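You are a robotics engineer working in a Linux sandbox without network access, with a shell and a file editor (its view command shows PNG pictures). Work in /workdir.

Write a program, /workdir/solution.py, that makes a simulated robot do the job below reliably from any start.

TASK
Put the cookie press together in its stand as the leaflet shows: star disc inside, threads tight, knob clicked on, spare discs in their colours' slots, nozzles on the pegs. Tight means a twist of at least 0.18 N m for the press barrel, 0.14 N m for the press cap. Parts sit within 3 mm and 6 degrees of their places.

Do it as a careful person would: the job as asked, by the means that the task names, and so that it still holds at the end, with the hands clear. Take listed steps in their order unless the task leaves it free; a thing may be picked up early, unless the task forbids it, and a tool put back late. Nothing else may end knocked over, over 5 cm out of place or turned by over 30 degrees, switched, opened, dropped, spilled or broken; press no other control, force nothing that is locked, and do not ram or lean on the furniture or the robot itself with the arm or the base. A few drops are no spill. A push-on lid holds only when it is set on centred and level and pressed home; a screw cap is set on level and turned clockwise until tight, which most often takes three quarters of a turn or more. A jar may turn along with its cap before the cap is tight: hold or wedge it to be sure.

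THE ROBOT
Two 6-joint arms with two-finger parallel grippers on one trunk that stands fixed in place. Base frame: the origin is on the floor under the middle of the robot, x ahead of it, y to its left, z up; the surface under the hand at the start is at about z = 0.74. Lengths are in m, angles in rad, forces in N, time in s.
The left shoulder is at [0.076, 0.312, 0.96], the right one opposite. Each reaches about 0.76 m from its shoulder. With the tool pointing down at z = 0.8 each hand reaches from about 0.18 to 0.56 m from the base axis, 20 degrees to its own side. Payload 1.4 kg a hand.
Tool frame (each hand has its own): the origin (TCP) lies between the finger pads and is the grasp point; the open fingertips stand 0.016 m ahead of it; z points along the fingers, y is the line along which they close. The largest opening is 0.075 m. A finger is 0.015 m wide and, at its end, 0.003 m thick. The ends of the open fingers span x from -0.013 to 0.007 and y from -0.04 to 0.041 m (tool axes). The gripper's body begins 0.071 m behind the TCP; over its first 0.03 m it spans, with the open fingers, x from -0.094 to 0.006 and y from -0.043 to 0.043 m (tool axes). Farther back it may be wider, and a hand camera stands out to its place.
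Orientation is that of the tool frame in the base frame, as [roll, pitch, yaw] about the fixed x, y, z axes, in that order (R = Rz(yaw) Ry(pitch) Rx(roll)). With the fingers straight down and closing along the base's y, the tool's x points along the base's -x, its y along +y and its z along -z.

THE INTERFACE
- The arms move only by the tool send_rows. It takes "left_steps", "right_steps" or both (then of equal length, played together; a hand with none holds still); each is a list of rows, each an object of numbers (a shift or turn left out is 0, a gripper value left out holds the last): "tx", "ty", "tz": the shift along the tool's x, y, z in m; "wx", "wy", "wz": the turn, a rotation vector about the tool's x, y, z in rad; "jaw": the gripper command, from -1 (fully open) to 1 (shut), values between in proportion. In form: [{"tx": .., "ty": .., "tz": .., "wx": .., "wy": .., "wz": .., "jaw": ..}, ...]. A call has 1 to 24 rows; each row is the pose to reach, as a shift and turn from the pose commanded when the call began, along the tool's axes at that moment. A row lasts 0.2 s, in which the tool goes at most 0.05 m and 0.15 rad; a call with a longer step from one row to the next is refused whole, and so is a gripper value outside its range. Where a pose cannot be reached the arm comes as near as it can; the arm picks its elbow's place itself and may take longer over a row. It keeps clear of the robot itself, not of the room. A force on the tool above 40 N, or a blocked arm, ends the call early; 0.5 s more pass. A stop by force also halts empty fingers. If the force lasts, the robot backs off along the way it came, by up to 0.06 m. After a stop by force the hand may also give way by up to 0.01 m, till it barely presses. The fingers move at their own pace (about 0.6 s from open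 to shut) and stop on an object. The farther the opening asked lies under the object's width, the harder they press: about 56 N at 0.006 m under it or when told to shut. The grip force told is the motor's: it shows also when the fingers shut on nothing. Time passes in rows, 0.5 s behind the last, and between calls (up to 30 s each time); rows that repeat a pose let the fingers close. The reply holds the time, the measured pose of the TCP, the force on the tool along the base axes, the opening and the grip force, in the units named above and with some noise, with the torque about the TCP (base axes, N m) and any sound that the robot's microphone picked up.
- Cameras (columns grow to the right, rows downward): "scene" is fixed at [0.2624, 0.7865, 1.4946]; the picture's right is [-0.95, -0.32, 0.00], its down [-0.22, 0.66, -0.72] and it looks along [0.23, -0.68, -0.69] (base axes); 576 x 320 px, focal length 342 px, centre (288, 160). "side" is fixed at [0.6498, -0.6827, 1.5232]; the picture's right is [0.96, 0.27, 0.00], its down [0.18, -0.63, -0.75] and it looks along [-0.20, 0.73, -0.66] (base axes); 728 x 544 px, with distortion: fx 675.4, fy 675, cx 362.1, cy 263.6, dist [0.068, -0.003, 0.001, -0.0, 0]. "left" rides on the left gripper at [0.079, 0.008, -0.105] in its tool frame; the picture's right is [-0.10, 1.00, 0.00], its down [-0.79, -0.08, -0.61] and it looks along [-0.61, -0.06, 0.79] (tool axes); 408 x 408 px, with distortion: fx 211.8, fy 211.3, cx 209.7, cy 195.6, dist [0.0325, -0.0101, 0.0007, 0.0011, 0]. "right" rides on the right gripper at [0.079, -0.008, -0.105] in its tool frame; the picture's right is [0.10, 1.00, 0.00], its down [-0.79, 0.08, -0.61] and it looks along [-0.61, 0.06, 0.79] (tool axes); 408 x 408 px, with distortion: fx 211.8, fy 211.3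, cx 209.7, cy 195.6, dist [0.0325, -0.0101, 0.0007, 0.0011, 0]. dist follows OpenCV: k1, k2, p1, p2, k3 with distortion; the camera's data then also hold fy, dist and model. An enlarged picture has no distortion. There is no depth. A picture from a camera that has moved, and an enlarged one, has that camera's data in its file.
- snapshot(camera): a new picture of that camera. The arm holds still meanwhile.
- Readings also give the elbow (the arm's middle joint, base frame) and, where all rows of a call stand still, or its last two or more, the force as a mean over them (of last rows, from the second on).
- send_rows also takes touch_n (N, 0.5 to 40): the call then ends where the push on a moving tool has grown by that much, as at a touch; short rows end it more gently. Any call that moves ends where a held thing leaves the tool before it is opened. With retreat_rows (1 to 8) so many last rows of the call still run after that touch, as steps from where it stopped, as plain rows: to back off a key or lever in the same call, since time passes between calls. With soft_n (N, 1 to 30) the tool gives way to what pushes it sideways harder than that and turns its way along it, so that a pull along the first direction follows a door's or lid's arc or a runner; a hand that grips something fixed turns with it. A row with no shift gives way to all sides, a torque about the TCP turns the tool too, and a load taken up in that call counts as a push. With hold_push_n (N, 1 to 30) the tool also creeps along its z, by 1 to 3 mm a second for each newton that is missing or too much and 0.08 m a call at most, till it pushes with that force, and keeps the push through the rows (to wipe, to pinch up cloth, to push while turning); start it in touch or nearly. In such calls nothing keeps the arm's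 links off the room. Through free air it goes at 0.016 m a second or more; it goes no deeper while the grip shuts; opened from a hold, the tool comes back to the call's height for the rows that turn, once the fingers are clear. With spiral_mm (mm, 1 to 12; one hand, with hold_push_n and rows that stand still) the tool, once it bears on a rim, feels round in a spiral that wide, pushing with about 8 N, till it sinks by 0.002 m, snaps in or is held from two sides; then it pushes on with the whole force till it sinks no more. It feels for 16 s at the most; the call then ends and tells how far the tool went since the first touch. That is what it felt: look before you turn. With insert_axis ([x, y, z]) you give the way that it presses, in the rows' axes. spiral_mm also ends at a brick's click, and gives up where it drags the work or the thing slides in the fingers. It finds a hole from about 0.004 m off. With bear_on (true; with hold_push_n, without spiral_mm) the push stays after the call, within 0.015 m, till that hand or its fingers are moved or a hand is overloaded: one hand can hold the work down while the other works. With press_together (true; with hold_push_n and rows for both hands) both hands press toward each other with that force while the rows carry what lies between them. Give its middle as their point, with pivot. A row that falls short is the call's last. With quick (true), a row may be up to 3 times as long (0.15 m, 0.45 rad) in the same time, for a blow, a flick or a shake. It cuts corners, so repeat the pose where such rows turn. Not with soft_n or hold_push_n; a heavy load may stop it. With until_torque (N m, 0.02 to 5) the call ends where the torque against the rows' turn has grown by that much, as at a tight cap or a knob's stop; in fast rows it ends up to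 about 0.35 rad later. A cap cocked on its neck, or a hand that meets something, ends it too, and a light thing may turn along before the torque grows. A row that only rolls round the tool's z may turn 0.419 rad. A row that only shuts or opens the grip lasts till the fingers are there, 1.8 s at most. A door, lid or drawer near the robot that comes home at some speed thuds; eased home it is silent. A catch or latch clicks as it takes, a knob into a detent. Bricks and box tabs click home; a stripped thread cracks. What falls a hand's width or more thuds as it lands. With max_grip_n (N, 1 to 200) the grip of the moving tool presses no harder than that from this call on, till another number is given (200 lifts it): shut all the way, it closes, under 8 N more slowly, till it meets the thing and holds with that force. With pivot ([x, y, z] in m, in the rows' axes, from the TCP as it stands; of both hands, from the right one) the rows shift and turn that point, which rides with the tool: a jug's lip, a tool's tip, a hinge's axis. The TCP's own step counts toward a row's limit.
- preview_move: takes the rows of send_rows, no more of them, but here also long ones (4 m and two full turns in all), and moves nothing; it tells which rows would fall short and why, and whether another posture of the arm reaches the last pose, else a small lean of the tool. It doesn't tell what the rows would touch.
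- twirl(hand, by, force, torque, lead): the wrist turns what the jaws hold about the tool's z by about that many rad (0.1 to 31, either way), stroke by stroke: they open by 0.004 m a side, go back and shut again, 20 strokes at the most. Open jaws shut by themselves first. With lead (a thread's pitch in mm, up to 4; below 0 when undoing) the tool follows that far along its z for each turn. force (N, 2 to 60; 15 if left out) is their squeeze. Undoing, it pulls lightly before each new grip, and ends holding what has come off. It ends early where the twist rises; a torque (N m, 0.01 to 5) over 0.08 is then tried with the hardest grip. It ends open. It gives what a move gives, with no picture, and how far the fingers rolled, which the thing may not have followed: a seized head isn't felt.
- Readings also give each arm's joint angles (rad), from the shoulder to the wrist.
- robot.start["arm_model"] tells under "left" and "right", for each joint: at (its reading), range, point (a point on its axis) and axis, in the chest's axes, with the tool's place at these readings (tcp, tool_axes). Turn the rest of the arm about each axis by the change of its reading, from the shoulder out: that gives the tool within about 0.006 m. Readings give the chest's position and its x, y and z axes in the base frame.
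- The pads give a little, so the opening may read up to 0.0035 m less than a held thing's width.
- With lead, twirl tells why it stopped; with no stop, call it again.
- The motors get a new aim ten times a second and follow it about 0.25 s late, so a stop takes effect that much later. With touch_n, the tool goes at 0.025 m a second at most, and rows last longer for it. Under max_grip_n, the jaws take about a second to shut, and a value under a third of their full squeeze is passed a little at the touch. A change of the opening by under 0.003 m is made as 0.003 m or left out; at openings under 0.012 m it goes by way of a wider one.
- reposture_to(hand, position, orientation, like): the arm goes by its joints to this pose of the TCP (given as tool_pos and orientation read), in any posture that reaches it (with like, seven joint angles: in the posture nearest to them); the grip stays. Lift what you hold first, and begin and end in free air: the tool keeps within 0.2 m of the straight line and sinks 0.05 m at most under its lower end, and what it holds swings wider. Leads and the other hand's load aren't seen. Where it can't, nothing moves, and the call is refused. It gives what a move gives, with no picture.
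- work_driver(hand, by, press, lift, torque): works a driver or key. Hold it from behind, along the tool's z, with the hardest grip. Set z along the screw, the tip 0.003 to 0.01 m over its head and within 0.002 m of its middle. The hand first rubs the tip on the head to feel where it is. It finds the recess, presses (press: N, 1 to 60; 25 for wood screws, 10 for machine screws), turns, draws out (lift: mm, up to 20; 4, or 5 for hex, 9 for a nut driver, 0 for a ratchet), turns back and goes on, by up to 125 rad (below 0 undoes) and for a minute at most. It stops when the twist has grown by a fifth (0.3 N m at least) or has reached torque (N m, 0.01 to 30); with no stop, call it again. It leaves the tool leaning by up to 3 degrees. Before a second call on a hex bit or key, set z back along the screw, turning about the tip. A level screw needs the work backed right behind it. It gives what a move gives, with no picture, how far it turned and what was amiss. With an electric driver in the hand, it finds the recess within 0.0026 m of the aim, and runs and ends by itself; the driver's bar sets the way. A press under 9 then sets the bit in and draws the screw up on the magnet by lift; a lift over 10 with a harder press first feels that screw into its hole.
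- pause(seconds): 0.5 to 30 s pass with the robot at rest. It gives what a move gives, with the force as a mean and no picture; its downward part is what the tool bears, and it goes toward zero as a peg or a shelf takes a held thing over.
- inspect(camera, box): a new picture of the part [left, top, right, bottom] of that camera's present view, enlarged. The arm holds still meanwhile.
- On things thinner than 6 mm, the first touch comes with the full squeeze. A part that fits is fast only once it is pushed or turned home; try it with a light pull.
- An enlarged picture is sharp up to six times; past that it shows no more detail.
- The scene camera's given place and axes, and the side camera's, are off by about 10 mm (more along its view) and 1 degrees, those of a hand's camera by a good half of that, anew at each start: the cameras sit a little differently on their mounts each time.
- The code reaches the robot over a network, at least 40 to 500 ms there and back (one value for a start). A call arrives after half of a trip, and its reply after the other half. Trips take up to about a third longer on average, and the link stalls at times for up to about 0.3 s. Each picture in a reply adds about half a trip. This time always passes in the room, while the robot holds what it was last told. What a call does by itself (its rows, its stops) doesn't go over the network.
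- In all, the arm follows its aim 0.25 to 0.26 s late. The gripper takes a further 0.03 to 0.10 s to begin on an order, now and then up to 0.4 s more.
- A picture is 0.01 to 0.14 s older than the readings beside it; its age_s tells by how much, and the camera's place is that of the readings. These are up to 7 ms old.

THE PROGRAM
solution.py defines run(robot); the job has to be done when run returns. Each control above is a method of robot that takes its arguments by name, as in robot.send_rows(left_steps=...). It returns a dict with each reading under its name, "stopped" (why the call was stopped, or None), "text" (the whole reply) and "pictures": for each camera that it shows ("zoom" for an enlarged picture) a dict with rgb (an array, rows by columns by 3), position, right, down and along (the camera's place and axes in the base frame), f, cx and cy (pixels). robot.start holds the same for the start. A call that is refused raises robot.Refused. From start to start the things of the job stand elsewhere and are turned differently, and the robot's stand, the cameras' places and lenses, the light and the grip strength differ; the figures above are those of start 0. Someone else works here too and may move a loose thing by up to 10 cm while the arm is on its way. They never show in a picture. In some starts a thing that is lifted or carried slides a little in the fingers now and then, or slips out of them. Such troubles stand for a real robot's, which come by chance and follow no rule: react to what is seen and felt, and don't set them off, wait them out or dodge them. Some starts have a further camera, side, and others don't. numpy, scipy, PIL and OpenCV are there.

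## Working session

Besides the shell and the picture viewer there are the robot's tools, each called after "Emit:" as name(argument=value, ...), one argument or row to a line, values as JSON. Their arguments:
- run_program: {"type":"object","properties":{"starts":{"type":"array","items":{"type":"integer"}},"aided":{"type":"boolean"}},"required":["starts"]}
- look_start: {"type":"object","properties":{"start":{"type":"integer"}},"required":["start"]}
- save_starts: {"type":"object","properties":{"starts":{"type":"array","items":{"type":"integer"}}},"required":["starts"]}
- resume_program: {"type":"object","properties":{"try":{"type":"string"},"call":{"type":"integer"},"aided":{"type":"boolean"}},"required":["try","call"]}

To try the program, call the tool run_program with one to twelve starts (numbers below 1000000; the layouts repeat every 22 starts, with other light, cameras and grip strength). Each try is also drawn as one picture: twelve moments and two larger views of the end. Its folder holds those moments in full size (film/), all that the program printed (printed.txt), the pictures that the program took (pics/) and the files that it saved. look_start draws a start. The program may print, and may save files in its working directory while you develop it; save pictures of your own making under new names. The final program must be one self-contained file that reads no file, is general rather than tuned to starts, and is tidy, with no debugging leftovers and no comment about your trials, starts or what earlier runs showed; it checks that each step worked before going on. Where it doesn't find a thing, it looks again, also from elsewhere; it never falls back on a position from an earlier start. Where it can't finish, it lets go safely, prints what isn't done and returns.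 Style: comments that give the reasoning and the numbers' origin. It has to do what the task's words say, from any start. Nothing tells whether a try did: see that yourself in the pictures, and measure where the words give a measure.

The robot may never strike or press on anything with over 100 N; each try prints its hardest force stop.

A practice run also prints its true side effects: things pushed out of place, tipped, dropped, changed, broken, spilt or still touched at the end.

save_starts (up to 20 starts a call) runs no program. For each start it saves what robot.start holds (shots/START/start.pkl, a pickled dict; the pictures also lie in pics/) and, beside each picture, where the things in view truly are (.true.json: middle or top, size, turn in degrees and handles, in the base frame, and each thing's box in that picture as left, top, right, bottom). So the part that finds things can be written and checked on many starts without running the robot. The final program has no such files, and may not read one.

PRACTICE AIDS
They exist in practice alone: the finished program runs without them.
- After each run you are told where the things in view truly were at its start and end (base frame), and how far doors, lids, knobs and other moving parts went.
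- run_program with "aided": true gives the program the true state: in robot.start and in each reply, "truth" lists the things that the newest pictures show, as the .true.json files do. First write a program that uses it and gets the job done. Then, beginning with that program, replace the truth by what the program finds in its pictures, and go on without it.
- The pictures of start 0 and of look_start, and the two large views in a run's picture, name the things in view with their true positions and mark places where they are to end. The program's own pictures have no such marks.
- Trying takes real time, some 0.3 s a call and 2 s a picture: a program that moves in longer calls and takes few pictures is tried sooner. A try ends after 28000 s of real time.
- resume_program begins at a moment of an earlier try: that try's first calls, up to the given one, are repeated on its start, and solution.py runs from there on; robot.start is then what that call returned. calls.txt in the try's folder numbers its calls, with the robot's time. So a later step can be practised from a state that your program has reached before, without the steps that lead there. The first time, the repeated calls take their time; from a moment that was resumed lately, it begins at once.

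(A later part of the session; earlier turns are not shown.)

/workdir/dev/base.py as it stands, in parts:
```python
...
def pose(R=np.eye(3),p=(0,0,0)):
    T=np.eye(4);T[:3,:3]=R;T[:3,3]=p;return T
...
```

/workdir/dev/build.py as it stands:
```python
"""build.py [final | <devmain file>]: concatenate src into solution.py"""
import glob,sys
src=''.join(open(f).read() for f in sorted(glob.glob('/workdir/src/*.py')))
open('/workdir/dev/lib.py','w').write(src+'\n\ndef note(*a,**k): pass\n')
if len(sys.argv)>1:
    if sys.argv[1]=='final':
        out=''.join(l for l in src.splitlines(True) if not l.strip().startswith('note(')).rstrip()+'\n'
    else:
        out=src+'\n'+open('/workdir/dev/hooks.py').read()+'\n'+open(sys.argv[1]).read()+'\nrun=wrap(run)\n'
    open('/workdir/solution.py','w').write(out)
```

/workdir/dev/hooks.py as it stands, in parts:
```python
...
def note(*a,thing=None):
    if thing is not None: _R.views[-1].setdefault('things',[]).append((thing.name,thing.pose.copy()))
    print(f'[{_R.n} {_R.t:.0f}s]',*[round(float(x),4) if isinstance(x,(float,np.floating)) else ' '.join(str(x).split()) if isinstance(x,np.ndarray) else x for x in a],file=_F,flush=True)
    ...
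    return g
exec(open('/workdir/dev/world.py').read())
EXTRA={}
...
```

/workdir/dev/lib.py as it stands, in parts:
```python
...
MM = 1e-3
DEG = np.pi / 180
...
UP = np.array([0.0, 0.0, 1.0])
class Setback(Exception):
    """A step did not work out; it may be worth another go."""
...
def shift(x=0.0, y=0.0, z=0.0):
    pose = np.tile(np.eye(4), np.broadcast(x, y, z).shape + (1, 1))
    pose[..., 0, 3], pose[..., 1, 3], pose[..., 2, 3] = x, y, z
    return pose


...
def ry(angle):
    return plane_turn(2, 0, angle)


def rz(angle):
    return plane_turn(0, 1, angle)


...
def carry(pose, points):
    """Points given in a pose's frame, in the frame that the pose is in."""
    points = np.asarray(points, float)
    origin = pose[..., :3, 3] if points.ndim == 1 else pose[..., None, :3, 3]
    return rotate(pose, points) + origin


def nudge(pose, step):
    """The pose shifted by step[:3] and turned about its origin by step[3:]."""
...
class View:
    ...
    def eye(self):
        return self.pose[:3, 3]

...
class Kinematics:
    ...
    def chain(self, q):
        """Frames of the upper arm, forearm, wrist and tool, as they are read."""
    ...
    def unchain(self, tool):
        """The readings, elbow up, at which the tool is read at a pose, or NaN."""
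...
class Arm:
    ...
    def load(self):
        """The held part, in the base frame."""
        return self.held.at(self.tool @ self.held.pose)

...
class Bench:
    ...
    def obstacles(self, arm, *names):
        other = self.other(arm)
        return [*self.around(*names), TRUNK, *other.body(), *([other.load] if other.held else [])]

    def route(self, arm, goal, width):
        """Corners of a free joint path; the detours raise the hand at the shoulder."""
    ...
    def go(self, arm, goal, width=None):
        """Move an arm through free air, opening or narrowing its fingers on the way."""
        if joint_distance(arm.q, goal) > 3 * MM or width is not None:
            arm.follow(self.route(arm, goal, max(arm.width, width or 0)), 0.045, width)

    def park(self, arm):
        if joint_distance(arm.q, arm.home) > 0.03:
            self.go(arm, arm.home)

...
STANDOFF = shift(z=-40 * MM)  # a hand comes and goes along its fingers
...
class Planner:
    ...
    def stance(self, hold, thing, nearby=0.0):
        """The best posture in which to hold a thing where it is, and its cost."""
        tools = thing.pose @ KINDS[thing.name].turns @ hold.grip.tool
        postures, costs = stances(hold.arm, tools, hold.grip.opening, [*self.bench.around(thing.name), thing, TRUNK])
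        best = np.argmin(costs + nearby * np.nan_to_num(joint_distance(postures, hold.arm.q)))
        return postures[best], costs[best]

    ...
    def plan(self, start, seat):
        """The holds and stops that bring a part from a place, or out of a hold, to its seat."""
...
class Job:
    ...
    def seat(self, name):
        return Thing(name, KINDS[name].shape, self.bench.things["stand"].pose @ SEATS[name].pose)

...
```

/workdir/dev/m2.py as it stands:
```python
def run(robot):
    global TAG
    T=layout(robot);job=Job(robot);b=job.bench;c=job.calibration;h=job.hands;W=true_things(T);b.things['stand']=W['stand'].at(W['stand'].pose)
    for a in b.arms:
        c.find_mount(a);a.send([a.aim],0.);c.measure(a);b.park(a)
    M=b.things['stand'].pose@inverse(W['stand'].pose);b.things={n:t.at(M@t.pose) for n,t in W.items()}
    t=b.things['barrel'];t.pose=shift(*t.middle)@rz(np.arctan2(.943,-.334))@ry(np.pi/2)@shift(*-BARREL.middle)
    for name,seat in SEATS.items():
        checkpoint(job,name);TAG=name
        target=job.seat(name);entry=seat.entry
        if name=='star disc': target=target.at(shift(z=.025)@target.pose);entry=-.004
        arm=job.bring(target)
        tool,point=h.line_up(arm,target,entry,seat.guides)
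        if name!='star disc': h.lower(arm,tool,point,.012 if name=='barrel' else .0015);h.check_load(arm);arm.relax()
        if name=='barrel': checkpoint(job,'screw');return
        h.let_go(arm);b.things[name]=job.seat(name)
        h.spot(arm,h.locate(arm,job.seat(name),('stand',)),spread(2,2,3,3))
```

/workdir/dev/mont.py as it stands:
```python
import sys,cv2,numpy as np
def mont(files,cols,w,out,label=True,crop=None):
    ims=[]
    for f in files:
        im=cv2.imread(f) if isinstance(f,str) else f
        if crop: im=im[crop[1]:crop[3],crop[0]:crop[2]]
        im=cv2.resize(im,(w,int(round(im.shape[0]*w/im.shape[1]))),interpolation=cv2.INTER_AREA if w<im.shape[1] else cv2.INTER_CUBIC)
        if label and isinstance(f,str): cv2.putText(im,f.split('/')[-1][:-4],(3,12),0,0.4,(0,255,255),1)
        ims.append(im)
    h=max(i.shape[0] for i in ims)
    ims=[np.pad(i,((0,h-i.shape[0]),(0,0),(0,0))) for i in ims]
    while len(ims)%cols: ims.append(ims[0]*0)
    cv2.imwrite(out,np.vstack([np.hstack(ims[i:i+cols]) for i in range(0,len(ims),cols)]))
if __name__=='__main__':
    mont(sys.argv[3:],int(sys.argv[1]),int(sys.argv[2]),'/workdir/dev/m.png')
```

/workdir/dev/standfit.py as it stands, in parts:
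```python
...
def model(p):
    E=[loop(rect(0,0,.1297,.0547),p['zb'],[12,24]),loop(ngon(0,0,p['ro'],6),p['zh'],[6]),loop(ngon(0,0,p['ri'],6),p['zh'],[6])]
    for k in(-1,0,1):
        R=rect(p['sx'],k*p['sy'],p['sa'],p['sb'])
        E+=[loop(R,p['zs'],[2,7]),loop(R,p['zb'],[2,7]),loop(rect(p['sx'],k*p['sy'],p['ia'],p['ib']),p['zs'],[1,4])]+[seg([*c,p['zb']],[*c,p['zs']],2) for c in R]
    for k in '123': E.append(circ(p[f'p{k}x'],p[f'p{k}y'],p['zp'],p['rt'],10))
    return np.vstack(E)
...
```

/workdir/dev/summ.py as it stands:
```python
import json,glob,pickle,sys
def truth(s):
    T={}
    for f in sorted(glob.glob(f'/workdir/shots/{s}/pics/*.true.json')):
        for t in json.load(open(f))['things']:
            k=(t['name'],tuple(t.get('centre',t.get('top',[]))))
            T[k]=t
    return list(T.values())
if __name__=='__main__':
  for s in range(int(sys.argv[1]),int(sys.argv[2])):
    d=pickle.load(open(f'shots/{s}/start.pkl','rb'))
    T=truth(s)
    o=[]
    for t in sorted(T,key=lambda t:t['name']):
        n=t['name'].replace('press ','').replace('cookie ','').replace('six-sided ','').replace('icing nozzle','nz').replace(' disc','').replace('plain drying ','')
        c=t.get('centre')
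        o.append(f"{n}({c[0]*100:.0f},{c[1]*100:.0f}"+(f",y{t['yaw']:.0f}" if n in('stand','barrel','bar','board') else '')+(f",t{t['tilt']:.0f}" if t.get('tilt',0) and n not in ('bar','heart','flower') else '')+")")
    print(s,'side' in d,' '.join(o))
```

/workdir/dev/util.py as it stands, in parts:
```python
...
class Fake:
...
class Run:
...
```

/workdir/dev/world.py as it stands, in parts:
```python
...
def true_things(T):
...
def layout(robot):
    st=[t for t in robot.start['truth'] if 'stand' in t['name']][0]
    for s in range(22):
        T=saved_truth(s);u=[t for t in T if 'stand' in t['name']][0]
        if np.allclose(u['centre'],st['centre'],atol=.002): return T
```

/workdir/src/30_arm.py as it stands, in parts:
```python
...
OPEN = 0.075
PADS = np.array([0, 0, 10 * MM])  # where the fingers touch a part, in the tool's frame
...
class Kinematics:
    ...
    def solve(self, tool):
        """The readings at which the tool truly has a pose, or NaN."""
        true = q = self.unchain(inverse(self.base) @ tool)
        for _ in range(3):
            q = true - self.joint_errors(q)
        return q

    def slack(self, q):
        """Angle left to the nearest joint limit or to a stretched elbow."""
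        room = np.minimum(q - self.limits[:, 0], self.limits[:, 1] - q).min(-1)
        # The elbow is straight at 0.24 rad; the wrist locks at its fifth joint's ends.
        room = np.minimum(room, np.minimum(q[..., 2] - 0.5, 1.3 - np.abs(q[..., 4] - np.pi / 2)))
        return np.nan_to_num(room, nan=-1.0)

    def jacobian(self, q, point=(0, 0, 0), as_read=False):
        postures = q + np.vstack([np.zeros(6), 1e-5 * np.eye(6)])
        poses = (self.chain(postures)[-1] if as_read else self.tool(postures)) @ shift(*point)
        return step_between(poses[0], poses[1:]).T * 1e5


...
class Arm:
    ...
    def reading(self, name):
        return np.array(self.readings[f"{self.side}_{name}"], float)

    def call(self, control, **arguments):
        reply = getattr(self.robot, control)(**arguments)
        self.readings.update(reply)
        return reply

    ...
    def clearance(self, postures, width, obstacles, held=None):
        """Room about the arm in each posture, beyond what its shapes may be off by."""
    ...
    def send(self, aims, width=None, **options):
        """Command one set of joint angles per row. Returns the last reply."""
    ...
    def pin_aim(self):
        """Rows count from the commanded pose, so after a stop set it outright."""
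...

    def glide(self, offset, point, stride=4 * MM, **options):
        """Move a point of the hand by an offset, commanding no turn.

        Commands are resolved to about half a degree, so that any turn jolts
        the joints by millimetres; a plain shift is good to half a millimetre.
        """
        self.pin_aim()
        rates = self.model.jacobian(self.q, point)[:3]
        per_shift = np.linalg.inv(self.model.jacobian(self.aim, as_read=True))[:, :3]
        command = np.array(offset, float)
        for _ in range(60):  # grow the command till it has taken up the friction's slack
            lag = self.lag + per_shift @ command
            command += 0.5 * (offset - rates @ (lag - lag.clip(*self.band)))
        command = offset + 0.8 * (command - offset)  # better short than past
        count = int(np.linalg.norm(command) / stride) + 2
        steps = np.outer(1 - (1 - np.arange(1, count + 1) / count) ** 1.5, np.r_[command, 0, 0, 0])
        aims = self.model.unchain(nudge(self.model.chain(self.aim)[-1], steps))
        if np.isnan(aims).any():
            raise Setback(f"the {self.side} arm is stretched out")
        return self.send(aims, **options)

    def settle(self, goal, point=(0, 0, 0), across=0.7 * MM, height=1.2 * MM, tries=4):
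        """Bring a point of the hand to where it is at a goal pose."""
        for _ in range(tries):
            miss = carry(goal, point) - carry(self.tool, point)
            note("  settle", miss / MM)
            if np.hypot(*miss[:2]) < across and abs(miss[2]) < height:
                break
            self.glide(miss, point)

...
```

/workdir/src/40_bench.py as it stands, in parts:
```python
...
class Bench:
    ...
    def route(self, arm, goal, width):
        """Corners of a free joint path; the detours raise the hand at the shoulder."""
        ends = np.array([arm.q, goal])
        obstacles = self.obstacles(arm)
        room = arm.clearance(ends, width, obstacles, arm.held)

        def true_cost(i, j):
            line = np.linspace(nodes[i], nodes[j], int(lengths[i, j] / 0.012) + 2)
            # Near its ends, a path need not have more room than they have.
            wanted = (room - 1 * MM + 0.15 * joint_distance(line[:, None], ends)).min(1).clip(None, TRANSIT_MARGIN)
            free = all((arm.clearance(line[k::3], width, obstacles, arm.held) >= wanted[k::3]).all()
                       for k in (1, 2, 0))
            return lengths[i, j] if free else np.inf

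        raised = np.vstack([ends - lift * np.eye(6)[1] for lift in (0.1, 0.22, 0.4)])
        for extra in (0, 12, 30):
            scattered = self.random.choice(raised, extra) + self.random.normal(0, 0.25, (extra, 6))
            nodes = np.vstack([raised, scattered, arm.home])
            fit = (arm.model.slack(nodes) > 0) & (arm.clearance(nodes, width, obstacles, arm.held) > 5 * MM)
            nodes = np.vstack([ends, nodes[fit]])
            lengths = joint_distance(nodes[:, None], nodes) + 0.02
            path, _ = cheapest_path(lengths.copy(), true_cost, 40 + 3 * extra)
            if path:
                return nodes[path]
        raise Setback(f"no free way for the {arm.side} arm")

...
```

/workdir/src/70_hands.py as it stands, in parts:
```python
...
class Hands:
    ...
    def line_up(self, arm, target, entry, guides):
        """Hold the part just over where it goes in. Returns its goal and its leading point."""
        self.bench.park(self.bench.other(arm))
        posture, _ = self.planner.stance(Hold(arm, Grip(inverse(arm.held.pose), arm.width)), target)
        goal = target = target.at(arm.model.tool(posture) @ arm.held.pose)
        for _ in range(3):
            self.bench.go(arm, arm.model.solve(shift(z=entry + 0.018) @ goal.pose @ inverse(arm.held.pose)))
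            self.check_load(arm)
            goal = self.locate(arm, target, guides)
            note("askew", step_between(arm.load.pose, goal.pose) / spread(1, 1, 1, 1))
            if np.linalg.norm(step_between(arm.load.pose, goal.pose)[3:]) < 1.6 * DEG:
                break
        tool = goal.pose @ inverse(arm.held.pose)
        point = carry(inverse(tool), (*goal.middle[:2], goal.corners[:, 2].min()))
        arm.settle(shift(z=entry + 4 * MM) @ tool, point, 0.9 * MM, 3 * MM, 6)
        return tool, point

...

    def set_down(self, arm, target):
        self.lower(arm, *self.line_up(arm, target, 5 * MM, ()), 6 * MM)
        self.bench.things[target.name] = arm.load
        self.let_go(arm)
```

```bash
cd /workdir/dev; cat > lag.py <<'E'
from util import *
def lags(r):
    aim={};out=[]
    for n,name,k,o in r.log:
        if name=='reposture_to':
            P=shift(*k['position']);P[:3,:3]=Rotation.from_euler('xyz',k['orientation']).as_matrix();aim[k['hand']]=P;sides=[k['hand']]
        elif name=='send_rows':
            sides=[s for s in('left','right') if s+'_steps' in k]
            for s in sides:
                row=k[s+'_steps'][-1]
                if s not in aim: aim[s]=r.arms[s].model.chain(r.arms[s].home)[-1]
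                aim[s]=aim[s]@nudge(np.eye(4),[row.get(x,0) for x in('tx','ty','tz','wx','wy','wz')])
        else: continue
        for s in sides:
            r.readings.update(o);a=r.arms[s];out.append(dict(n=n,name=name,side=s,aim=a.model.unchain(aim[s]),q=a.q,P=aim[s].copy(),rows=len(k.get(s+'_steps',[])),o=o,k=k))
    return out
if __name__=='__main__':
    r=Run(eval(sys.argv[1]));a,b=int(sys.argv[2]),int(sys.argv[3]);prev={}
    np.set_printoptions(precision=2,suppress=True,linewidth=220)
    for e in lags(r):
        p=prev.get(e['side'],e);prev[e['side']]=e
        if a<=e['n']<=b: print(e['n'],e['side'][0],e['rows'],'daim',(e['aim']-p['aim'])/DEG,'dq',(e['q']-p['q'])/DEG,'lag',(e['aim']-e['q'])/DEG,'F',np.array(e['o'][e['side']+'_wrist_force']))
E
python3 lag.py 17 59 126; python3 - <<'E'
import sys;sys.path.insert(0,'/workdir/dev')
from lag import *
r=Run(17)
for e in lags(r):
    if e['n'] in (69,72,98,121,144): print(e['n'],e['q']/DEG, Rotation.from_matrix(e['P'][:3,:3]).as_euler('xyz')/DEG)
E
```

```text
59 r 13 daim [ 37.06  31.4  -14.61 -24.2  -20.98 -38.17] dq [ 36.53  31.47 -14.77 -23.67 -19.89 -37.41] lag [ 0.16  0.5  -0.43 -0.07 -0.58 -0.39] F [-4.3  0.2 -0.7]
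61 r 6 daim [ 0.71  0.92  2.57 -3.75  0.09  0.75] dq [ 0.57  0.91  1.72 -3.43  0.    0.12] lag [ 0.31  0.52  0.42 -0.39 -0.5   0.24] F [-0.8 -0.9  0.3]
63 r 8 daim [ 1.26  2.61  1.6  -4.66  0.16  1.33] dq [ 1.44  2.47  1.4  -4.48 -0.    1.43] lag [ 0.13  0.65  0.62 -0.57 -0.34  0.14] F [-1.2 -0.7  0.7]
64 r 2 daim [-0.42 -0.04  0.28 -0.1  -0.06 -0.45] dq [-0.13  0.05  0.01  0.04  0.   -0.11] lag [-0.16  0.57  0.89 -0.7  -0.4  -0.2 ] F [0.1 0.  1. ]
65 r 1 daim [-0.  0. -0.  0.  0.  0.] dq [-0.05 -0.01  0.79 -0.53 -0.21 -0.  ] lag [-0.11  0.58  0.11 -0.18 -0.19 -0.2 ] F [-1.6 -0.7  0. ]
66 r 2 daim [-0.  0. -0.  0.  0. -0.] dq [0. 0. 0. 0. 0. 0.] lag [-0.11  0.58  0.11 -0.18 -0.19 -0.2 ] F [-1.7 -0.6  1. ]
67 r 11 daim [-0.08 -2.77 -4.33  7.13 -0.01 -0.08] dq [-0.16 -1.15 -3.68  6.67 -0.03 -0.12] lag [-0.03 -1.04 -0.55  0.29 -0.17 -0.16] F [ 0.5  0.8 -1.2]
69 r 16 daim [ 47.53  10.02  -6.88 -43.24  44.75 104.83] dq [ 47.55   8.21  -6.86 -42.98  44.43 104.73] lag [-0.06  0.77 -0.56  0.03  0.15 -0.06] F [-3.4 -4.   0.9]
72 r 5 daim [-0.37  2.39 -1.87 -0.64 -0.27 -0.27] dq [-0.22  2.43 -2.21 -0.19 -0.02  0.01] lag [-0.2   0.74 -0.22 -0.42 -0.11 -0.34] F [-2.5 -1.3  1.3]
73 r 3 daim [ 0.35 -0.94  0.78  0.27  0.26  0.26] dq [ 0.13 -0.04 -0.09  0.13  0.01 -0.  ] lag [ 0.02 -0.17  0.65 -0.28  0.14 -0.07] F [ 1.4  1.  -1.2]
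74 r 3 daim [-0.32 -0.37  1.32 -1.04 -0.24 -0.24] dq [-0.16  0.07  1.32 -0.51 -0.    0.  ] lag [-0.14 -0.61  0.65 -0.8  -0.09 -0.31] F [ 1.8  1.8 -0.5]
75 r 3 daim [ 0.34  0.59 -1.64  1.15  0.25  0.25] dq [ 0.31 -0.05 -0.53  0.39  0.11  0.  ] lag [-0.11  0.04 -0.47 -0.04  0.05 -0.07] F [-2.  -1.9 -0.1]
76 r 2 daim [-0.35  0.27 -0.17 -0.22 -0.26 -0.26] dq [-0.33  0.01 -0.28 -0.11 -0.1  -0.12] lag [-0.13  0.31 -0.35 -0.15 -0.11 -0.21] F [-1.2 -0.4  0. ]
77 r 3 daim [ 0.37 -0.65  0.9  -0.13  0.27  0.27] dq [ 0.11 -0.03 -0.06  0.08 -0.    0.12] lag [ 0.12 -0.31  0.6  -0.36  0.17 -0.06] F [ 1.   0.8 -0.8]
78 r 13 daim [ 0.07  3.6   1.91 -5.49  0.05  0.05] dq [ 0.12  2.41  1.52 -5.99 -0.13  0.17] lag [ 0.07  0.88  0.99  0.14  0.34 -0.18] F [0.3 0.6 2.5]
80 r 0 daim [-0.05 -0.97 -0.93 -0.19 -0.36  0.18] dq [-0.   -0.15  0.26 -0.41  0.   -0.11] lag [ 0.02  0.06 -0.2   0.36 -0.02  0.12] F [-0.8 -1.2  0.1]
81 r 1 daim [-0. -0. -0.  0.  0. -0.] dq [-0.01  0.01 -0.01 -0.01 -0.    0.  ] lag [ 0.03  0.04 -0.19  0.37 -0.02  0.11] F [-0.5 -0.1 -0.3]
82 r 7 daim [ 2.12 -8.3   8.27  0.68  1.6   1.52] dq [ 1.95 -7.34  7.76  0.65  1.22  1.31] lag [ 0.19 -0.91  0.32  0.4   0.36  0.33] F [ 2.8  1.7 -0.9]
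86 r 17 daim [ -56.88    3.12  -15.37   56.67  -56.09 -113.58] dq [ -56.55    1.34  -14.62   56.55  -55.41 -113.1 ] lag [-0.14  0.87 -0.43  0.53 -0.32 -0.15] F [-1.9  1.   1.1]
88 r 6 daim [ 0.94  0.93  1.83 -3.3   0.08  1.08] dq [ 0.6   1.03  1.08 -2.75 -0.01  0.69] lag [ 0.2   0.78  0.31 -0.02 -0.23  0.24] F [ 0.9 -0.5  0.7]
90 r 8 daim [ 1.79  1.55  2.68 -5.25  0.18  2.06] dq [ 1.71  1.48  2.93 -5.31 -0.05  2.01] lag [0.29 0.85 0.06 0.04 0.   0.29] F [ 2.2 -1.   1.9]
91 r 2 daim [ 0.01  0.27 -1.26  0.98  0.    0.01] dq [ 0.07  0.11 -0.18  0.42  0.    0.  ] lag [ 0.23  1.01 -1.03  0.61  0.    0.3 ] F [-2.9 -0.4  0.4]
92 r 3 daim [-0.37  0.51 -1.34  1.04 -0.04 -0.43] dq [-0.26  0.49 -1.27  0.98 -0.01 -0.12] lag [ 0.11  1.03 -1.09  0.67 -0.03 -0.01] F [-5.8  2.   0.7]
93 r 2 daim [ 0.34 -0.09 -0.   -0.1   0.04  0.39] dq [ 0.21 -0.08 -0.03  0.01  0.01  0.12] lag [ 0.24  1.01 -1.06  0.56  0.    0.26] F [-3.3  0.2  0. ]
94 r 1 daim [ 0.  0.  0. -0.  0.  0.] dq [ 0.03  0.08 -0.22  0.19  0.01  0.  ] lag [ 0.21  0.93 -0.84  0.37 -0.01  0.26] F [-3.6  0.   0.7]
95 r 2 daim [ 0.  0.  0. -0.  0.  0.] dq [-0.   -0.01 -0.    0.   -0.    0.  ] lag [ 0.21  0.94 -0.84  0.36 -0.    0.26] F [-3.3  0.3  1.4]
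96 r 11 daim [-0.32 -2.09 -5.25  7.53 -0.03 -0.37] dq [-0.09 -0.47 -5.39  7.59  0.02 -0.12] lag [-0.02 -0.68 -0.7   0.3  -0.06  0.01] F [ 0.9 -0.7 -1.2]
98 r 15 daim [ 45.94  -7.19  25.22 -62.51  50.54 104.03] dq [ 45.62  -8.65  24.18 -61.69  50.07 103.93] lag [ 0.29  0.78  0.33 -0.53  0.41  0.11] F [2.2 0.7 0. ]
101 r 5 daim [ 0.11  2.07  0.03 -2.07  0.09  0.08] dq [ 0.15  2.07  0.3  -2.26  0.09  0.12] lag [ 0.26  0.78  0.06 -0.35  0.41  0.06] F [-0.4 -0.7  0.9]
102 r 10 daim [ 0.08  3.31  1.04 -4.33  0.06  0.05] dq [ 0.14  2.63  0.89 -4.34  0.42 -0.01] lag [ 0.19  1.45  0.21 -0.34  0.04  0.12] F [-0.4 -1.1  3. ]
104 r 0 daim [-0.24 -1.53 -0.18  0.38 -0.17 -0.11] dq [-0.11 -0.16  0.01  0.06  0.   -0.  ] lag [ 0.06  0.09  0.02 -0.03 -0.13  0.01] F [ 0.4 -1.  -0.2]
105 r 1 daim [0. 0. 0. 0. 0. 0.] dq [ 0.03  0.01 -0.   -0.   -0.01  0.  ] lag [ 0.03  0.08  0.02 -0.02 -0.12  0.01] F [ 0.5 -0.1 -0.4]
106 r 7 daim [ 2.05 -8.49  7.93  1.06  1.6   1.37] dq [ 1.79 -7.29  7.56  0.66  1.2   0.97] lag [ 0.29 -1.12  0.4   0.38  0.28  0.41] F [ 2.8  2.  -1.5]
110 r 17 daim [ -50.52   21.84  -51.11   76.01  -52.33 -108.42] dq [ -50.11   19.75  -50.38   76.34  -51.73 -108.  ] lag [-0.12  0.97 -0.33  0.04 -0.32 -0.02] F [-0.3 -0.3 -0.2]
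112 r 6 daim [ 1.1   1.13  1.33 -3.1   0.09  1.27] dq [ 0.74  1.47  0.72 -2.79 -0.01  0.92] lag [ 0.25  0.64  0.28 -0.27 -0.21  0.34] F [ 0.7 -0.1  0.4]
114 r 8 daim [ 1.65  0.9   3.4  -5.24  0.16  1.89] dq [ 1.62  0.77  3.6  -5.3  -0.    1.77] lag [ 0.28  0.77  0.08 -0.21 -0.05  0.46] F [ 0.8 -0.7 -0.1]
115 r 3 daim [-0.4   0.53 -1.74  1.44 -0.04 -0.46] dq [-0.18  0.32 -0.82  0.79 -0.   -0.  ] lag [ 0.05  0.98 -0.84  0.44 -0.09 -0.01] F [-2.7  0.6  0.9]
116 r 3 daim [ 0.32 -0.11 -0.46  0.39  0.03  0.37] dq [ 0.17  0.04 -0.56  0.43 -0.    0.  ] lag [ 0.2   0.82 -0.74  0.4  -0.05  0.36] F [ 0.  -0.5 -0.6]
117 r 1 daim [0. 0. 0. 0. 0. 0.] dq [-0.    0.03  0.   -0.01  0.    0.11] lag [ 0.2   0.79 -0.74  0.41 -0.06  0.25] F [-2.1 -0.1  1.1]
118 r 2 daim [0. 0. 0. 0. 0. 0.] dq [ 0.    0.   -0.01 -0.01  0.   -0.  ] lag [ 0.2   0.79 -0.74  0.42 -0.06  0.25] F [-2.1 -0.5  0.2]
119 r 11 daim [-0.33 -0.79 -6.83  7.81 -0.03 -0.38] dq [-0.1  -0.71 -6.58  7.64 -0.01 -0.11] lag [-0.03  0.71 -0.99  0.59 -0.08 -0.02] F [-4.3  0.2 -0.2]
121 r 20 daim [ 49.47 -15.53  39.47 -67.11  52.62 106.82] dq [ 49.47 -15.51  38.67 -66.75  52.21 106.79] lag [-0.02  0.69 -0.19  0.22  0.32  0.01] F [0.6 0.1 0. ]
124 r 5 daim [-0.27  1.23  1.67 -2.97 -0.2  -0.19] dq [-0.18  1.19  1.32 -2.46  0.01 -0.  ] lag [-0.11  0.74  0.16 -0.29  0.11 -0.18] F [-1.1 -0.1  2. ]
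125 r 10 daim [ 0.37  3.14  1.   -4.04  0.28  0.26] dq [ 0.17  2.53  0.87 -3.84  0.11  0.  ] lag [ 0.09  1.36  0.29 -0.49  0.28  0.08] F [-1.4 -0.6  3.2]
69 [ 48.958  47.633  81.527   3.012 114.604  31.621] [166.6    50.983 179.875]
72 [ 48.734  50.059  79.314   2.823 114.588  31.626] [166.6    50.983 179.875]
98 [ 42.187  40.263  95.697  -6.98  110.309  26.409] [166.539  52.228 179.499]
121 [ 45.783  43.679  89.103  -2.51  112.476  28.989] [166.653  51.567 179.795]
144 [ 48.183  26.803 116.479   0.974 108.922  24.407] [-179.976   39.864  162.583]
```

```bash
cd /workdir; python3 - <<'E'
import re
p='src/30_arm.py';s=open(p).read()
a=s.index('    def glide(');b=s.index('    def settle(')
s=s[:a]+'''    def joint_rates(self):
        """How the joints' aims change with a commanded shift."""
        return np.linalg.inv(self.model.jacobian(self.aim, as_read=True))[:, :3]

    def send_shifts(self, shifts, **options):
        """Command shifts from the present aim, and no turn.

        Commands are resolved to about half a degree, so that any turn jolts
        the joints by millimetres; a plain shift is good to half a millimetre.
        """
        aims = self.model.unchain(shift(*np.transpose(shifts)) @ self.model.chain(self.aim)[-1])
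        if np.isnan(aims).any():
            raise Setback(f"the {self.side} arm is stretched out")
        return self.send(aims, **options)

    def glide(self, offset, point, stride=4 * MM, **options):
        """Move a point of the hand along a straight line."""
        self.pin_aim()
        rates, joint_rates = self.model.jacobian(self.q, point)[:3], self.joint_rates()
        count = int(np.linalg.norm(offset) / stride) + 2
        line = np.outer(1 - (1 - np.arange(1, count + 1) / count) ** 1.5, offset)
        shifts = line.copy()
        for _ in range(60):  # grow the commands till they have taken up the friction's slack
            lag = self.lag + shifts @ joint_rates.T
            shifts += 0.5 * (line - (lag - lag.clip(*self.band)) @ rates.T)
        return self.send_shifts(line + 0.8 * (shifts - line), **options)  # better short than past

    def hop(self, offset, profile=(0.7, 1, 0.65, 0.3, 0.1, 0), back=2.6):
        """Shift the aim, and come down to it anew.

        The joints stick and then jump, so they cannot make small moves. After
        the same run-up they stop the same way behind their aim, though.
        """
        self.pin_aim()
        rates = self.joint_rates()[:3]
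        rise = rates @ (22 * MM * UP)
        least = np.array([0.6, back, back]) * DEG
        run_up = np.linalg.solve(rates, np.where(rise < 0.3 * DEG, -1, 1) * np.maximum(np.abs(rise), least))
        note("   run-up", run_up / MM, rise / DEG)
        self.send_shifts(offset + np.outer(profile, run_up))

'''+s[b:]
open(p,'w').write(s)
E
cat > dev/m3.py <<'E'
def run(robot):
    T=layout(robot);job=Job(robot);b=job.bench;W=true_things(T);b.things=W;R=EXTRA['R']=[];rng=np.random.default_rng(int(W['stand'].pose[0,3]*1e4))
    for a in b.arms:
        for k in range(9):
            for _ in range(3000):
                p=carry(W['stand'].pose,(rng.uniform(-.1,.1),0,rng.uniform(.10,.16)))
                g=shift(*p)@rz(rng.uniform(-np.pi,np.pi))@ry(np.pi-rng.uniform(20,80)*DEG);q=a.model.solve(shift(z=.018)@g)
                if a.model.slack(q)>.3 and a.clearance(a.model.solve(shift(z=-.02)@g)[None],OPEN,b.obstacles(a))[0]>.02: break
            else: continue
            b.go(a,q);row=[];prof=[(0.7,1,.65,.3,.1,0),(.7,1,1,.5,0),(.7,1,.8,.6,.42,.27,.15,.06,0)][k%3]
            miss=lambda:carry(g,PADS)-carry(a.tool,PADS)
            for i in range(4): a.hop(miss(),prof);row.append(miss())
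            a.call('pause',seconds=.5);row.append(miss())
            for d in (.005,.012): a.glide(-d*UP,PADS,3*MM);row.append(miss())
            R.append((k%3,a.side,np.array(row)))
        b.park(a)
E
python3 dev/build.py dev/m3.py
```

```text
(no output)
```

Emit:
run_program(
  starts=[2,1,4],
  aided=true,
)

```text
start 2: the program ran to its end; ended at 269 s after 148 calls; force stops 0; side effects: none; picture: runs/018_start2/film.png
truly, at the start (base frame, m): cookie press stand middle [0.438, 0.05, 0.756], turned 15.0 degrees; six-sided press ring middle [0.473, 0.301, 0.76], turned 95.0 degrees; star disc middle [0.451, -0.26, 0.761], turned 102.0 degrees; heart disc middle [0.501, -0.264, 0.773], turned 82.0 degrees; flower disc middle [0.58, -0.275, 0.773], turned 82.0 degrees; bar disc middle [0.541, -0.269, 0.773], turned 82.0 degrees; press plunger middle [0.624, -0.146, 0.806], turned 73.0 degrees; icing nozzle middle [0.48, 0.369, 0.771], turned -22.0 degrees; icing nozzle middle [0.58, 0.34, 0.771], turned 65.0 degrees; icing nozzle middle [0.525, 0.404, 0.771], turned 83.0 degrees; press barrel middle [0.622, 0.409, 0.774], turned 163.0 degrees; press cap middle [0.583, 0.272, 0.758], turned -86.0 degrees; press knob middle [0.614, -0.302, 0.763], turned 90.0 degrees; plain drying board middle [0.537, 0.352, 0.745], turned -97.0 degrees; striped tea towel middle [0.57, -0.43, 0.763], its own corners [[0.57, -0.462, 0.741], [0.68, -0.37, 0.749], [0.567, -0.375, 0.779], [0.414, -0.519, 0.741]], 21% lying open; slotted drying board middle [0.528, -0.212, 0.752], turned -98.0 degrees
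truly, at the end (base frame, m): cookie press stand middle [0.438, 0.05, 0.756], turned 15.0 degrees; six-sided press ring middle [0.473, 0.301, 0.76], turned 95.0 degrees; star disc middle [0.451, -0.26, 0.761], turned 102.0 degrees; heart disc middle [0.501, -0.264, 0.773], turned 82.0 degrees; flower disc middle [0.58, -0.275, 0.773], turned 82.0 degrees; bar disc middle [0.541, -0.269, 0.773], turned 82.0 degrees; press plunger middle [0.624, -0.146, 0.806], turned 73.0 degrees; icing nozzle middle [0.48, 0.369, 0.771], turned -22.0 degrees; icing nozzle middle [0.58, 0.34, 0.771], turned 65.0 degrees; icing nozzle middle [0.525, 0.404, 0.771], turned 83.0 degrees; press barrel middle [0.622, 0.409, 0.774], turned 163.0 degrees; press cap middle [0.583, 0.272, 0.758], turned -86.0 degrees; press knob middle [0.614, -0.302, 0.763], turned 90.0 degrees; striped tea towel middle [0.57, -0.43, 0.763], its own corners [[0.57, -0.462, 0.741], [0.68, -0.37, 0.749], [0.567, -0.375, 0.779], [0.414, -0.519, 0.741]], 21% lying open; plain drying board middle [0.537, 0.352, 0.745], turned -97.0 degrees; slotted drying board middle [0.528, -0.212, 0.752], turned -98.0 degrees

start 1: the program ran to its end; ended at 292 s after 148 calls; force stops 0; side effects: none; picture: runs/018_start1/film.png
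truly, at the start (base frame, m): cookie press stand middle [0.589, 0.056, 0.756], turned -94.0 degrees; six-sided press ring middle [0.472, 0.266, 0.76], turned 60.0 degrees; star disc middle [0.476, -0.267, 0.761], turned 114.0 degrees; heart disc middle [0.526, -0.261, 0.773], turned 94.0 degrees; flower disc middle [0.605, -0.256, 0.773], turned 94.0 degrees; bar disc middle [0.565, -0.259, 0.773], turned 94.0 degrees; press plunger middle [0.564, -0.158, 0.806], turned -54.0 degrees; icing nozzle middle [0.471, 0.402, 0.771], turned -25.0 degrees; icing nozzle middle [0.462, 0.343, 0.771], turned 160.0 degrees; icing nozzle middle [0.53, 0.394, 0.771], turned 49.0 degrees; press barrel middle [0.601, 0.378, 0.774], turned 36.0 degrees; press cap middle [0.568, 0.278, 0.758], turned 75.0 degrees; press knob middle [0.449, -0.131, 0.763], turned 9.0 degrees; slotted drying board middle [0.542, -0.205, 0.752], turned -86.0 degrees; plain drying board middle [0.54, 0.357, 0.745], turned -85.0 degrees; striped tea towel middle [0.57, -0.43, 0.763], its own corners [[0.57, -0.462, 0.741], [0.68, -0.37, 0.749], [0.567, -0.375, 0.779], [0.414, -0.519, 0.741]], 21% lying open
truly, at the end (base frame, m): cookie press stand middle [0.589, 0.056, 0.756], turned -94.0 degrees; six-sided press ring middle [0.472, 0.266, 0.76], turned 60.0 degrees; star disc middle [0.476, -0.267, 0.761], turned 114.0 degrees; heart disc middle [0.526, -0.261, 0.773], turned 94.0 degrees; flower disc middle [0.605, -0.256, 0.773], turned 94.0 degrees; bar disc middle [0.565, -0.259, 0.773], turned 94.0 degrees; press plunger middle [0.564, -0.158, 0.806], turned -54.0 degrees; icing nozzle middle [0.471, 0.402, 0.771], turned -25.0 degrees; icing nozzle middle [0.462, 0.343, 0.771], turned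 160.0 degrees; icing nozzle middle [0.53, 0.394, 0.771], turned 49.0 degrees; press barrel middle [0.601, 0.378, 0.774], turned 36.0 degrees; press cap middle [0.568, 0.278, 0.758], turned 75.0 degrees; press knob middle [0.449, -0.131, 0.763], turned 9.0 degrees; slotted drying board middle [0.542, -0.205, 0.752], turned -86.0 degrees; plain drying board middle [0.54, 0.357, 0.745], turned -85.0 degrees; striped tea towel middle [0.57, -0.43, 0.763], its own corners [[0.57, -0.462, 0.741], [0.68, -0.37, 0.749], [0.567, -0.375, 0.779], [0.414, -0.519, 0.741]], 21% lying open

start 4: the program ran to its end; ended at 272 s after 149 calls; force stops 0; side effects: none; picture: runs/018_start4/film.png
truly, at the start (base frame, m): cookie press stand middle [0.456, 0.11, 0.756], turned -52.0 degrees; six-sided press ring middle [0.484, 0.331, 0.76], turned 102.0 degrees; star disc middle [0.426, -0.216, 0.761], turned 109.0 degrees; heart disc middle [0.476, -0.213, 0.773], turned 89.0 degrees; flower disc middle [0.556, -0.214, 0.773], turned 89.0 degrees; bar disc middle [0.516, -0.214, 0.773], turned 89.0 degrees; press plunger middle [0.579, -0.113, 0.806], turned 116.0 degrees; icing nozzle middle [0.544, 0.445, 0.771], turned 28.0 degrees; icing nozzle middle [0.514, 0.492, 0.771], turned -177.0 degrees; icing nozzle middle [0.369, 0.423, 0.75], turned 91.0 degrees; press barrel middle [0.624, 0.425, 0.774], turned -136.0 degrees; press cap middle [0.602, 0.312, 0.758], turned 53.0 degrees; press knob middle [0.48, -0.106, 0.763], turned -137.0 degrees; striped tea towel middle [0.57, -0.38, 0.763], its own corners [[0.57, -0.412, 0.741], [0.68, -0.32, 0.749], [0.567, -0.325, 0.779], [0.414, -0.469, 0.741]], 21% lying open; plain drying board middle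 [0.542, 0.388, 0.745], turned -90.0 degrees; slotted drying board middle [0.497, -0.158, 0.752], turned -91.0 degrees
truly, at the end (base frame, m): cookie press stand middle [0.456, 0.11, 0.756], turned -52.0 degrees; six-sided press ring middle [0.484, 0.331, 0.76], turned 102.0 degrees; star disc middle [0.426, -0.216, 0.761], turned 109.0 degrees; heart disc middle [0.476, -0.213, 0.773], turned 89.0 degrees; flower disc middle [0.556, -0.214, 0.773], turned 89.0 degrees; bar disc middle [0.516, -0.214, 0.773], turned 89.0 degrees; press plunger middle [0.579, -0.113, 0.806], turned 116.0 degrees; icing nozzle middle [0.544, 0.445, 0.771], turned 28.0 degrees; icing nozzle middle [0.514, 0.492, 0.771], turned -177.0 degrees; icing nozzle middle [0.369, 0.423, 0.75], turned 91.0 degrees; press barrel middle [0.624, 0.425, 0.774], turned -136.0 degrees; press cap middle [0.602, 0.312, 0.758], turned 53.0 degrees; press knob middle [0.48, -0.106, 0.763], turned -137.0 degrees; striped tea towel middle [0.57, -0.38, 0.763], its own corners [[0.57, -0.412, 0.741], [0.68, -0.32, 0.749], [0.567, -0.325, 0.779], [0.414, -0.469, 0.741]], 21% lying open; plain drying board middle [0.542, 0.388, 0.745], turned -90.0 degrees; slotted drying board middle [0.497, -0.158, 0.752], turned -91.0 degrees
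```

```bash
cd /workdir; cat > dev/t13.py <<'E'
import pickle,glob,sys,numpy as np
np.set_printoptions(precision=1,suppress=True,linewidth=200)
R=sum([pickle.load(open(f,'rb'))['extra']['R'] for f in glob.glob(f'/workdir/runs/{sys.argv[1]}_*/log.pkl')],[])
for k in sorted({r[0] for r in R}):
    A=np.array([r[2] for r in R if r[0]==k])*1000;L=np.hypot(A[...,0],A[...,1])
    print(k,len(A),'lat rms',np.sqrt((L**2).mean(0)),'max',L.max(0));print('    z mean',A[...,2].mean(0),'sd',A[...,2].std(0))
    D=np.diff(A,axis=1)[:,-3:];print('    drift',np.sqrt((D[...,:2]**2).sum(2).mean(0)),np.sqrt((D[...,:2]**2).sum(2).max(0)))
E
python3 dev/t13.py 018; grep run-up runs/018_start1/log.txt | awk 'NR%8==0'; grep -h -A8 Trace runs/018*/log.txt
```

```text
0 18 lat rms [3.5 1.  1.  1.1 1.1 1.8 2.7] max [6.3 1.6 1.7 3.1 3.  4.5 6.7]
    z mean [-9.8  0.3  0.   0.2  0.3  7.4 21.7] sd [6.8 1.2 1.5 1.9 1.9 2.4 3.1]
    drift [0.3 1.2 1.2] [1.2 2.  2.3]
1 18 lat rms [4.2 1.6 1.2 1.3 1.3 2.4 3.8] max [7.1 3.2 1.9 2.6 2.7 4.2 6.7]
    z mean [-15.7   0.8  -0.8   0.5   0.7   9.4  24.6] sd [6.8 1.3 1.5 1.  1.1 2.  3.2]
    drift [0.3 1.9 1.7] [0.5 3.2 3.8]
2 18 lat rms [3.3 1.5 0.7 0.7 0.8 1.3 2.1] max [5.1 2.6 1.2 1.4 1.4 2.7 3.3]
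    z mean [-9.5  0.2 -0.2  0.3  0.3  7.2 21.4] sd [6.6 1.3 1.  0.8 0.8 1.3 1.6]
    drift [0.1 0.9 1.1] [0.1 1.4 1.7]
[13 25s]    run-up [ 0.2 4.9 28.2] [-0. -1.9 -2.2]
[29 58s]    run-up [-0.5 6.9 37.8] [ 0. -0.7 -3.7]
[45 88s]    run-up [ 6.5 2.5 28.8] [ 0. -2.8 -0.7]
[61 118s]    run-up [ 5.3 2.4 27.6] [-0. -2.5 -1.3]
[79 157s]    run-up [ 9.3 0.3 30.5] [ 0. -3.3 0. ]
[95 188s]    run-up [ 1.7 -6.1 34.7] [ 0. -1.1 -3. ]
[111 218s]    run-up [ 8. -0.8 29. ] [-0. -3.2 -0.4]
[127 250s]    run-up [ 6.3 -2.6 28.9] [-0. -2.6 -0.7]
[143 281s]    run-up [ 3.3 -4.9 33.3] [-0. -1.5 -2.1]
```

```bash
cd /workdir/dev; cat >> util.py <<'E'
def offline(folder,n):
    """the job as it stood at a checkpoint"""
    src=open('/workdir/dev/hooks.py').read();ns=vars(lib);ns['pickle']=pickle;exec(src[src.index("exec(open"):],ns)
    return ns['restore'](Fake(None),folder,n)
E
cat > t14.py <<'E'
from util import *
job=offline('017_start2',160);b=job.bench;a=b.arms[0];t=b.things['second nozzle']
steps,c=job.planner.plan(t,job.seat('second nozzle'));h=steps[0]
tool=a.model.tool(job.planner.stance(h,t)[0]);g=a.model.solve(tool@STANDOFF)
print(a.q/DEG,g/DEG,a.model.limits/DEG,a.clearance(np.array([a.q,g,a.home]),.036,b.obstacles(a)))
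for e in (a.q,g):
    print(a.clearance(e-np.outer(np.linspace(0,.4,11),np.eye(6)[1]),.036,b.obstacles(a))*1000,a.model.slack(e-np.outer(np.linspace(0,.4,3),np.eye(6)[1])))
print(b.route(a,g,.036)/DEG)
E
python3 t14.py
```

```text
[ 50.587  23.126 122.729  -1.611 110.177  26.3  ] [  7.297  63.123  50.716  63.297 106.113 -91.456] [[-148.  173.]
 [ -88.  118.]
 [   2.  175.]
 [ -88.   88.]
 [   2.  178.]
 [-118.  118.]] [0.016 0.015 0.022]
[15.949 16.94  22.    22.    22.    22.    22.    22.    22.    22.    22.   ] [0.912 0.912 0.912]
[14.653 20.663 22.    22.    22.    22.    22.    22.    22.    22.    22.   ] [0.385 0.385 0.385]
[[ 50.587  23.126 122.729  -1.611 110.177  26.3  ]
 [ 44.097   2.129 117.771  -1.695 121.175  17.555]
 [  7.297  63.123  50.716  63.297 106.113 -91.456]]
```

```bash
cd /workdir; python3 - <<'E'
p='src/30_arm.py';s=open(p).read()
s=s.replace("def hop(self, offset, profile=(0.7, 1, 0.65, 0.3, 0.1, 0), back=2.6):","def hop(self, offset):")
s=s.replace('''        least = np.array([0.6, back, back]) * DEG
''','''        least = np.array([0.6, 2.6, 2.6]) * DEG  # half again the friction's slack
''')
s=s.replace('''        note("   run-up", run_up / MM, rise / DEG)
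        self.send_shifts(offset + np.outer(profile, run_up))
''','''        self.send_shifts(offset + np.outer((0.7, 1, 0.8, 0.6, 0.42, 0.27, 0.15, 0.06, 0), run_up))

    def miss(self, goal, point):
        """The way from a point of the hand to where it is at a goal pose."""
        return carry(goal, point) - carry(self.tool, point)

    def hover(self, goal, point, across=0.9 * MM):
        """Come down to a goal, closely and with the joints set to go on down."""
        self.glide(self.miss(goal, point), point)
        for _ in range(6):
            miss = self.miss(goal, point)
            note("  hover", miss / MM)
            if np.hypot(*miss[:2]) < across and abs(miss[2]) < 1.8 * MM:
                break
            self.hop(miss)
''')
s=s.replace("            miss = carry(goal, point) - carry(self.tool, point)\n            note(\"  settle\"","            miss = self.miss(goal, point)\n            note(\"  settle\"")
open(p,'w').write(s)
p='src/40_bench.py';s=open(p).read()
a=s.index("            free = all(");b=s.index("        raised = np.vstack")
s=s[:a]+'''            lack = np.zeros(len(line))
            for k in (1, 2, 0):
                lack[k::3] = (wanted[k::3] - arm.clearance(line[k::3], width, obstacles, arm.held)).clip(0)
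                if (lack > 1 * MM + wanted.clip(0) / 2).any():
                    return np.inf
            return lengths[i, j] + 4 * MM * (lack.max() / MM) ** 2

'''+s[b:]
s=s.replace("int(lengths[i, j] / 0.012) + 2)","int(lengths[i, j] / 0.012) + 3)")
open(p,'w').write(s)
p='src/70_hands.py';s=open(p).read()
a=s.index("        arm.settle(shift(z=entry + 4 * MM)");b=s.index("    def set_down")
s=s[:a]+'''        arm.hover(shift(z=entry + 3.5 * MM) @ tool, point)
        return tool, point

    def lower(self, arm, tool, point, within=1.5 * MM):
        """Lower the part till it bears; where it catches on a rim, feel round for the way in."""
        def left():
            return -arm.miss(tool, point)[2]

        arm.glide(-(left() + 8 * MM) * UP, point, 3 * MM)
        note("lowered", -arm.miss(tool, point) / MM, arm.reading("wrist_force"))
        for radius in (5 * MM, 9 * MM):
            if left() < within:
                return
            angles = np.arange(1, 25) * np.pi / 3.5
            sway = np.c_[np.cos(angles), np.sin(angles)] * radius * np.sin(np.linspace(0.2, np.pi, 24))[:, None]
            arm.send_shifts(np.c_[sway, np.full(24, -4 * MM)])
            note("wiggled", -arm.miss(tool, point) / MM, arm.reading("wrist_force"))
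        if left() > within:
            raise Setback(f"the {arm.held.name} does not go in")

'''+s[b:]
open(p,'w').write(s)
E
python3 dev/build.py dev/m2.py
```

```text
(no output)
```

Emit:
run_program(
  starts=[2],
  aided=true,
)

```text
start 2: the program ran to its end; ended at 182 s after 97 calls; force stops 0; side effects: none; picture: runs/019_start2/film.png
truly, at the start (base frame, m): cookie press stand middle [0.438, 0.05, 0.756], turned 15.0 degrees; six-sided press ring middle [0.473, 0.301, 0.76], turned 95.0 degrees; star disc middle [0.451, -0.26, 0.761], turned 102.0 degrees; heart disc middle [0.501, -0.264, 0.773], turned 82.0 degrees; flower disc middle [0.58, -0.275, 0.773], turned 82.0 degrees; bar disc middle [0.541, -0.269, 0.773], turned 82.0 degrees; press plunger middle [0.624, -0.146, 0.806], turned 73.0 degrees; icing nozzle middle [0.48, 0.369, 0.771], turned -22.0 degrees; icing nozzle middle [0.58, 0.34, 0.771], turned 65.0 degrees; icing nozzle middle [0.525, 0.404, 0.771], turned 83.0 degrees; press barrel middle [0.622, 0.409, 0.774], turned 163.0 degrees; press cap middle [0.583, 0.272, 0.758], turned -86.0 degrees; press knob middle [0.614, -0.302, 0.763], turned 90.0 degrees; plain drying board middle [0.537, 0.352, 0.745], turned -97.0 degrees; striped tea towel middle [0.57, -0.43, 0.763], its own corners [[0.57, -0.462, 0.741], [0.68, -0.37, 0.749], [0.567, -0.375, 0.779], [0.414, -0.519, 0.741]], 21% lying open; slotted drying board middle [0.528, -0.212, 0.752], turned -98.0 degrees
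truly, at the end (base frame, m): cookie press stand middle [0.438, 0.05, 0.756], turned 15.0 degrees; six-sided press ring middle [0.473, 0.301, 0.76], turned 95.0 degrees; star disc middle [0.452, -0.253, 0.761], turned 102.0 degrees; heart disc middle [0.516, 0.105, 0.781], turned 15.0 degrees; flower disc middle [0.581, -0.268, 0.774], turned 82.0 degrees; bar disc middle [0.539, -0.262, 0.773], turned 81.0 degrees; press plunger middle [0.625, -0.14, 0.806], turned 73.0 degrees; icing nozzle middle [0.48, 0.369, 0.771], turned -22.0 degrees; icing nozzle middle [0.58, 0.34, 0.771], turned 65.0 degrees; icing nozzle middle [0.525, 0.404, 0.771], turned 83.0 degrees; press barrel middle [0.622, 0.409, 0.774], turned 163.0 degrees; press cap middle [0.583, 0.272, 0.758], turned -86.0 degrees; press knob middle [0.615, -0.296, 0.763], turned 90.0 degrees; slotted drying board middle [0.529, -0.205, 0.752], turned -98.0 degrees; cookie press leaflet middle [0.779, 0.064, 0.873], turned -92.0 degrees; plain drying board middle [0.537, 0.352, 0.745], turned -97.0 degrees
Traceback (most recent call last):
  File "solution.py", line 1573, in g
    try: f(_R)
         ~^^^^
  File "solution.py", line 1609, in run
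    tool,point=h.line_up(arm,target,entry,seat.guides)
               ~~~~~~~~~^^^^^^^^^^^^^^^^^^^^^^^^^^^^^^
  File "solution.py", line 1455, in line_up
    self.check_load(arm)
    ~~~~~~~~~~~~~~~^^^^^
  File "solution.py", line 1390, in check_load
    raise Setback(f"the {load.name} is not in the hand as it should be")
<run_path>.Setback: the green disc is not in the hand as it should be
```

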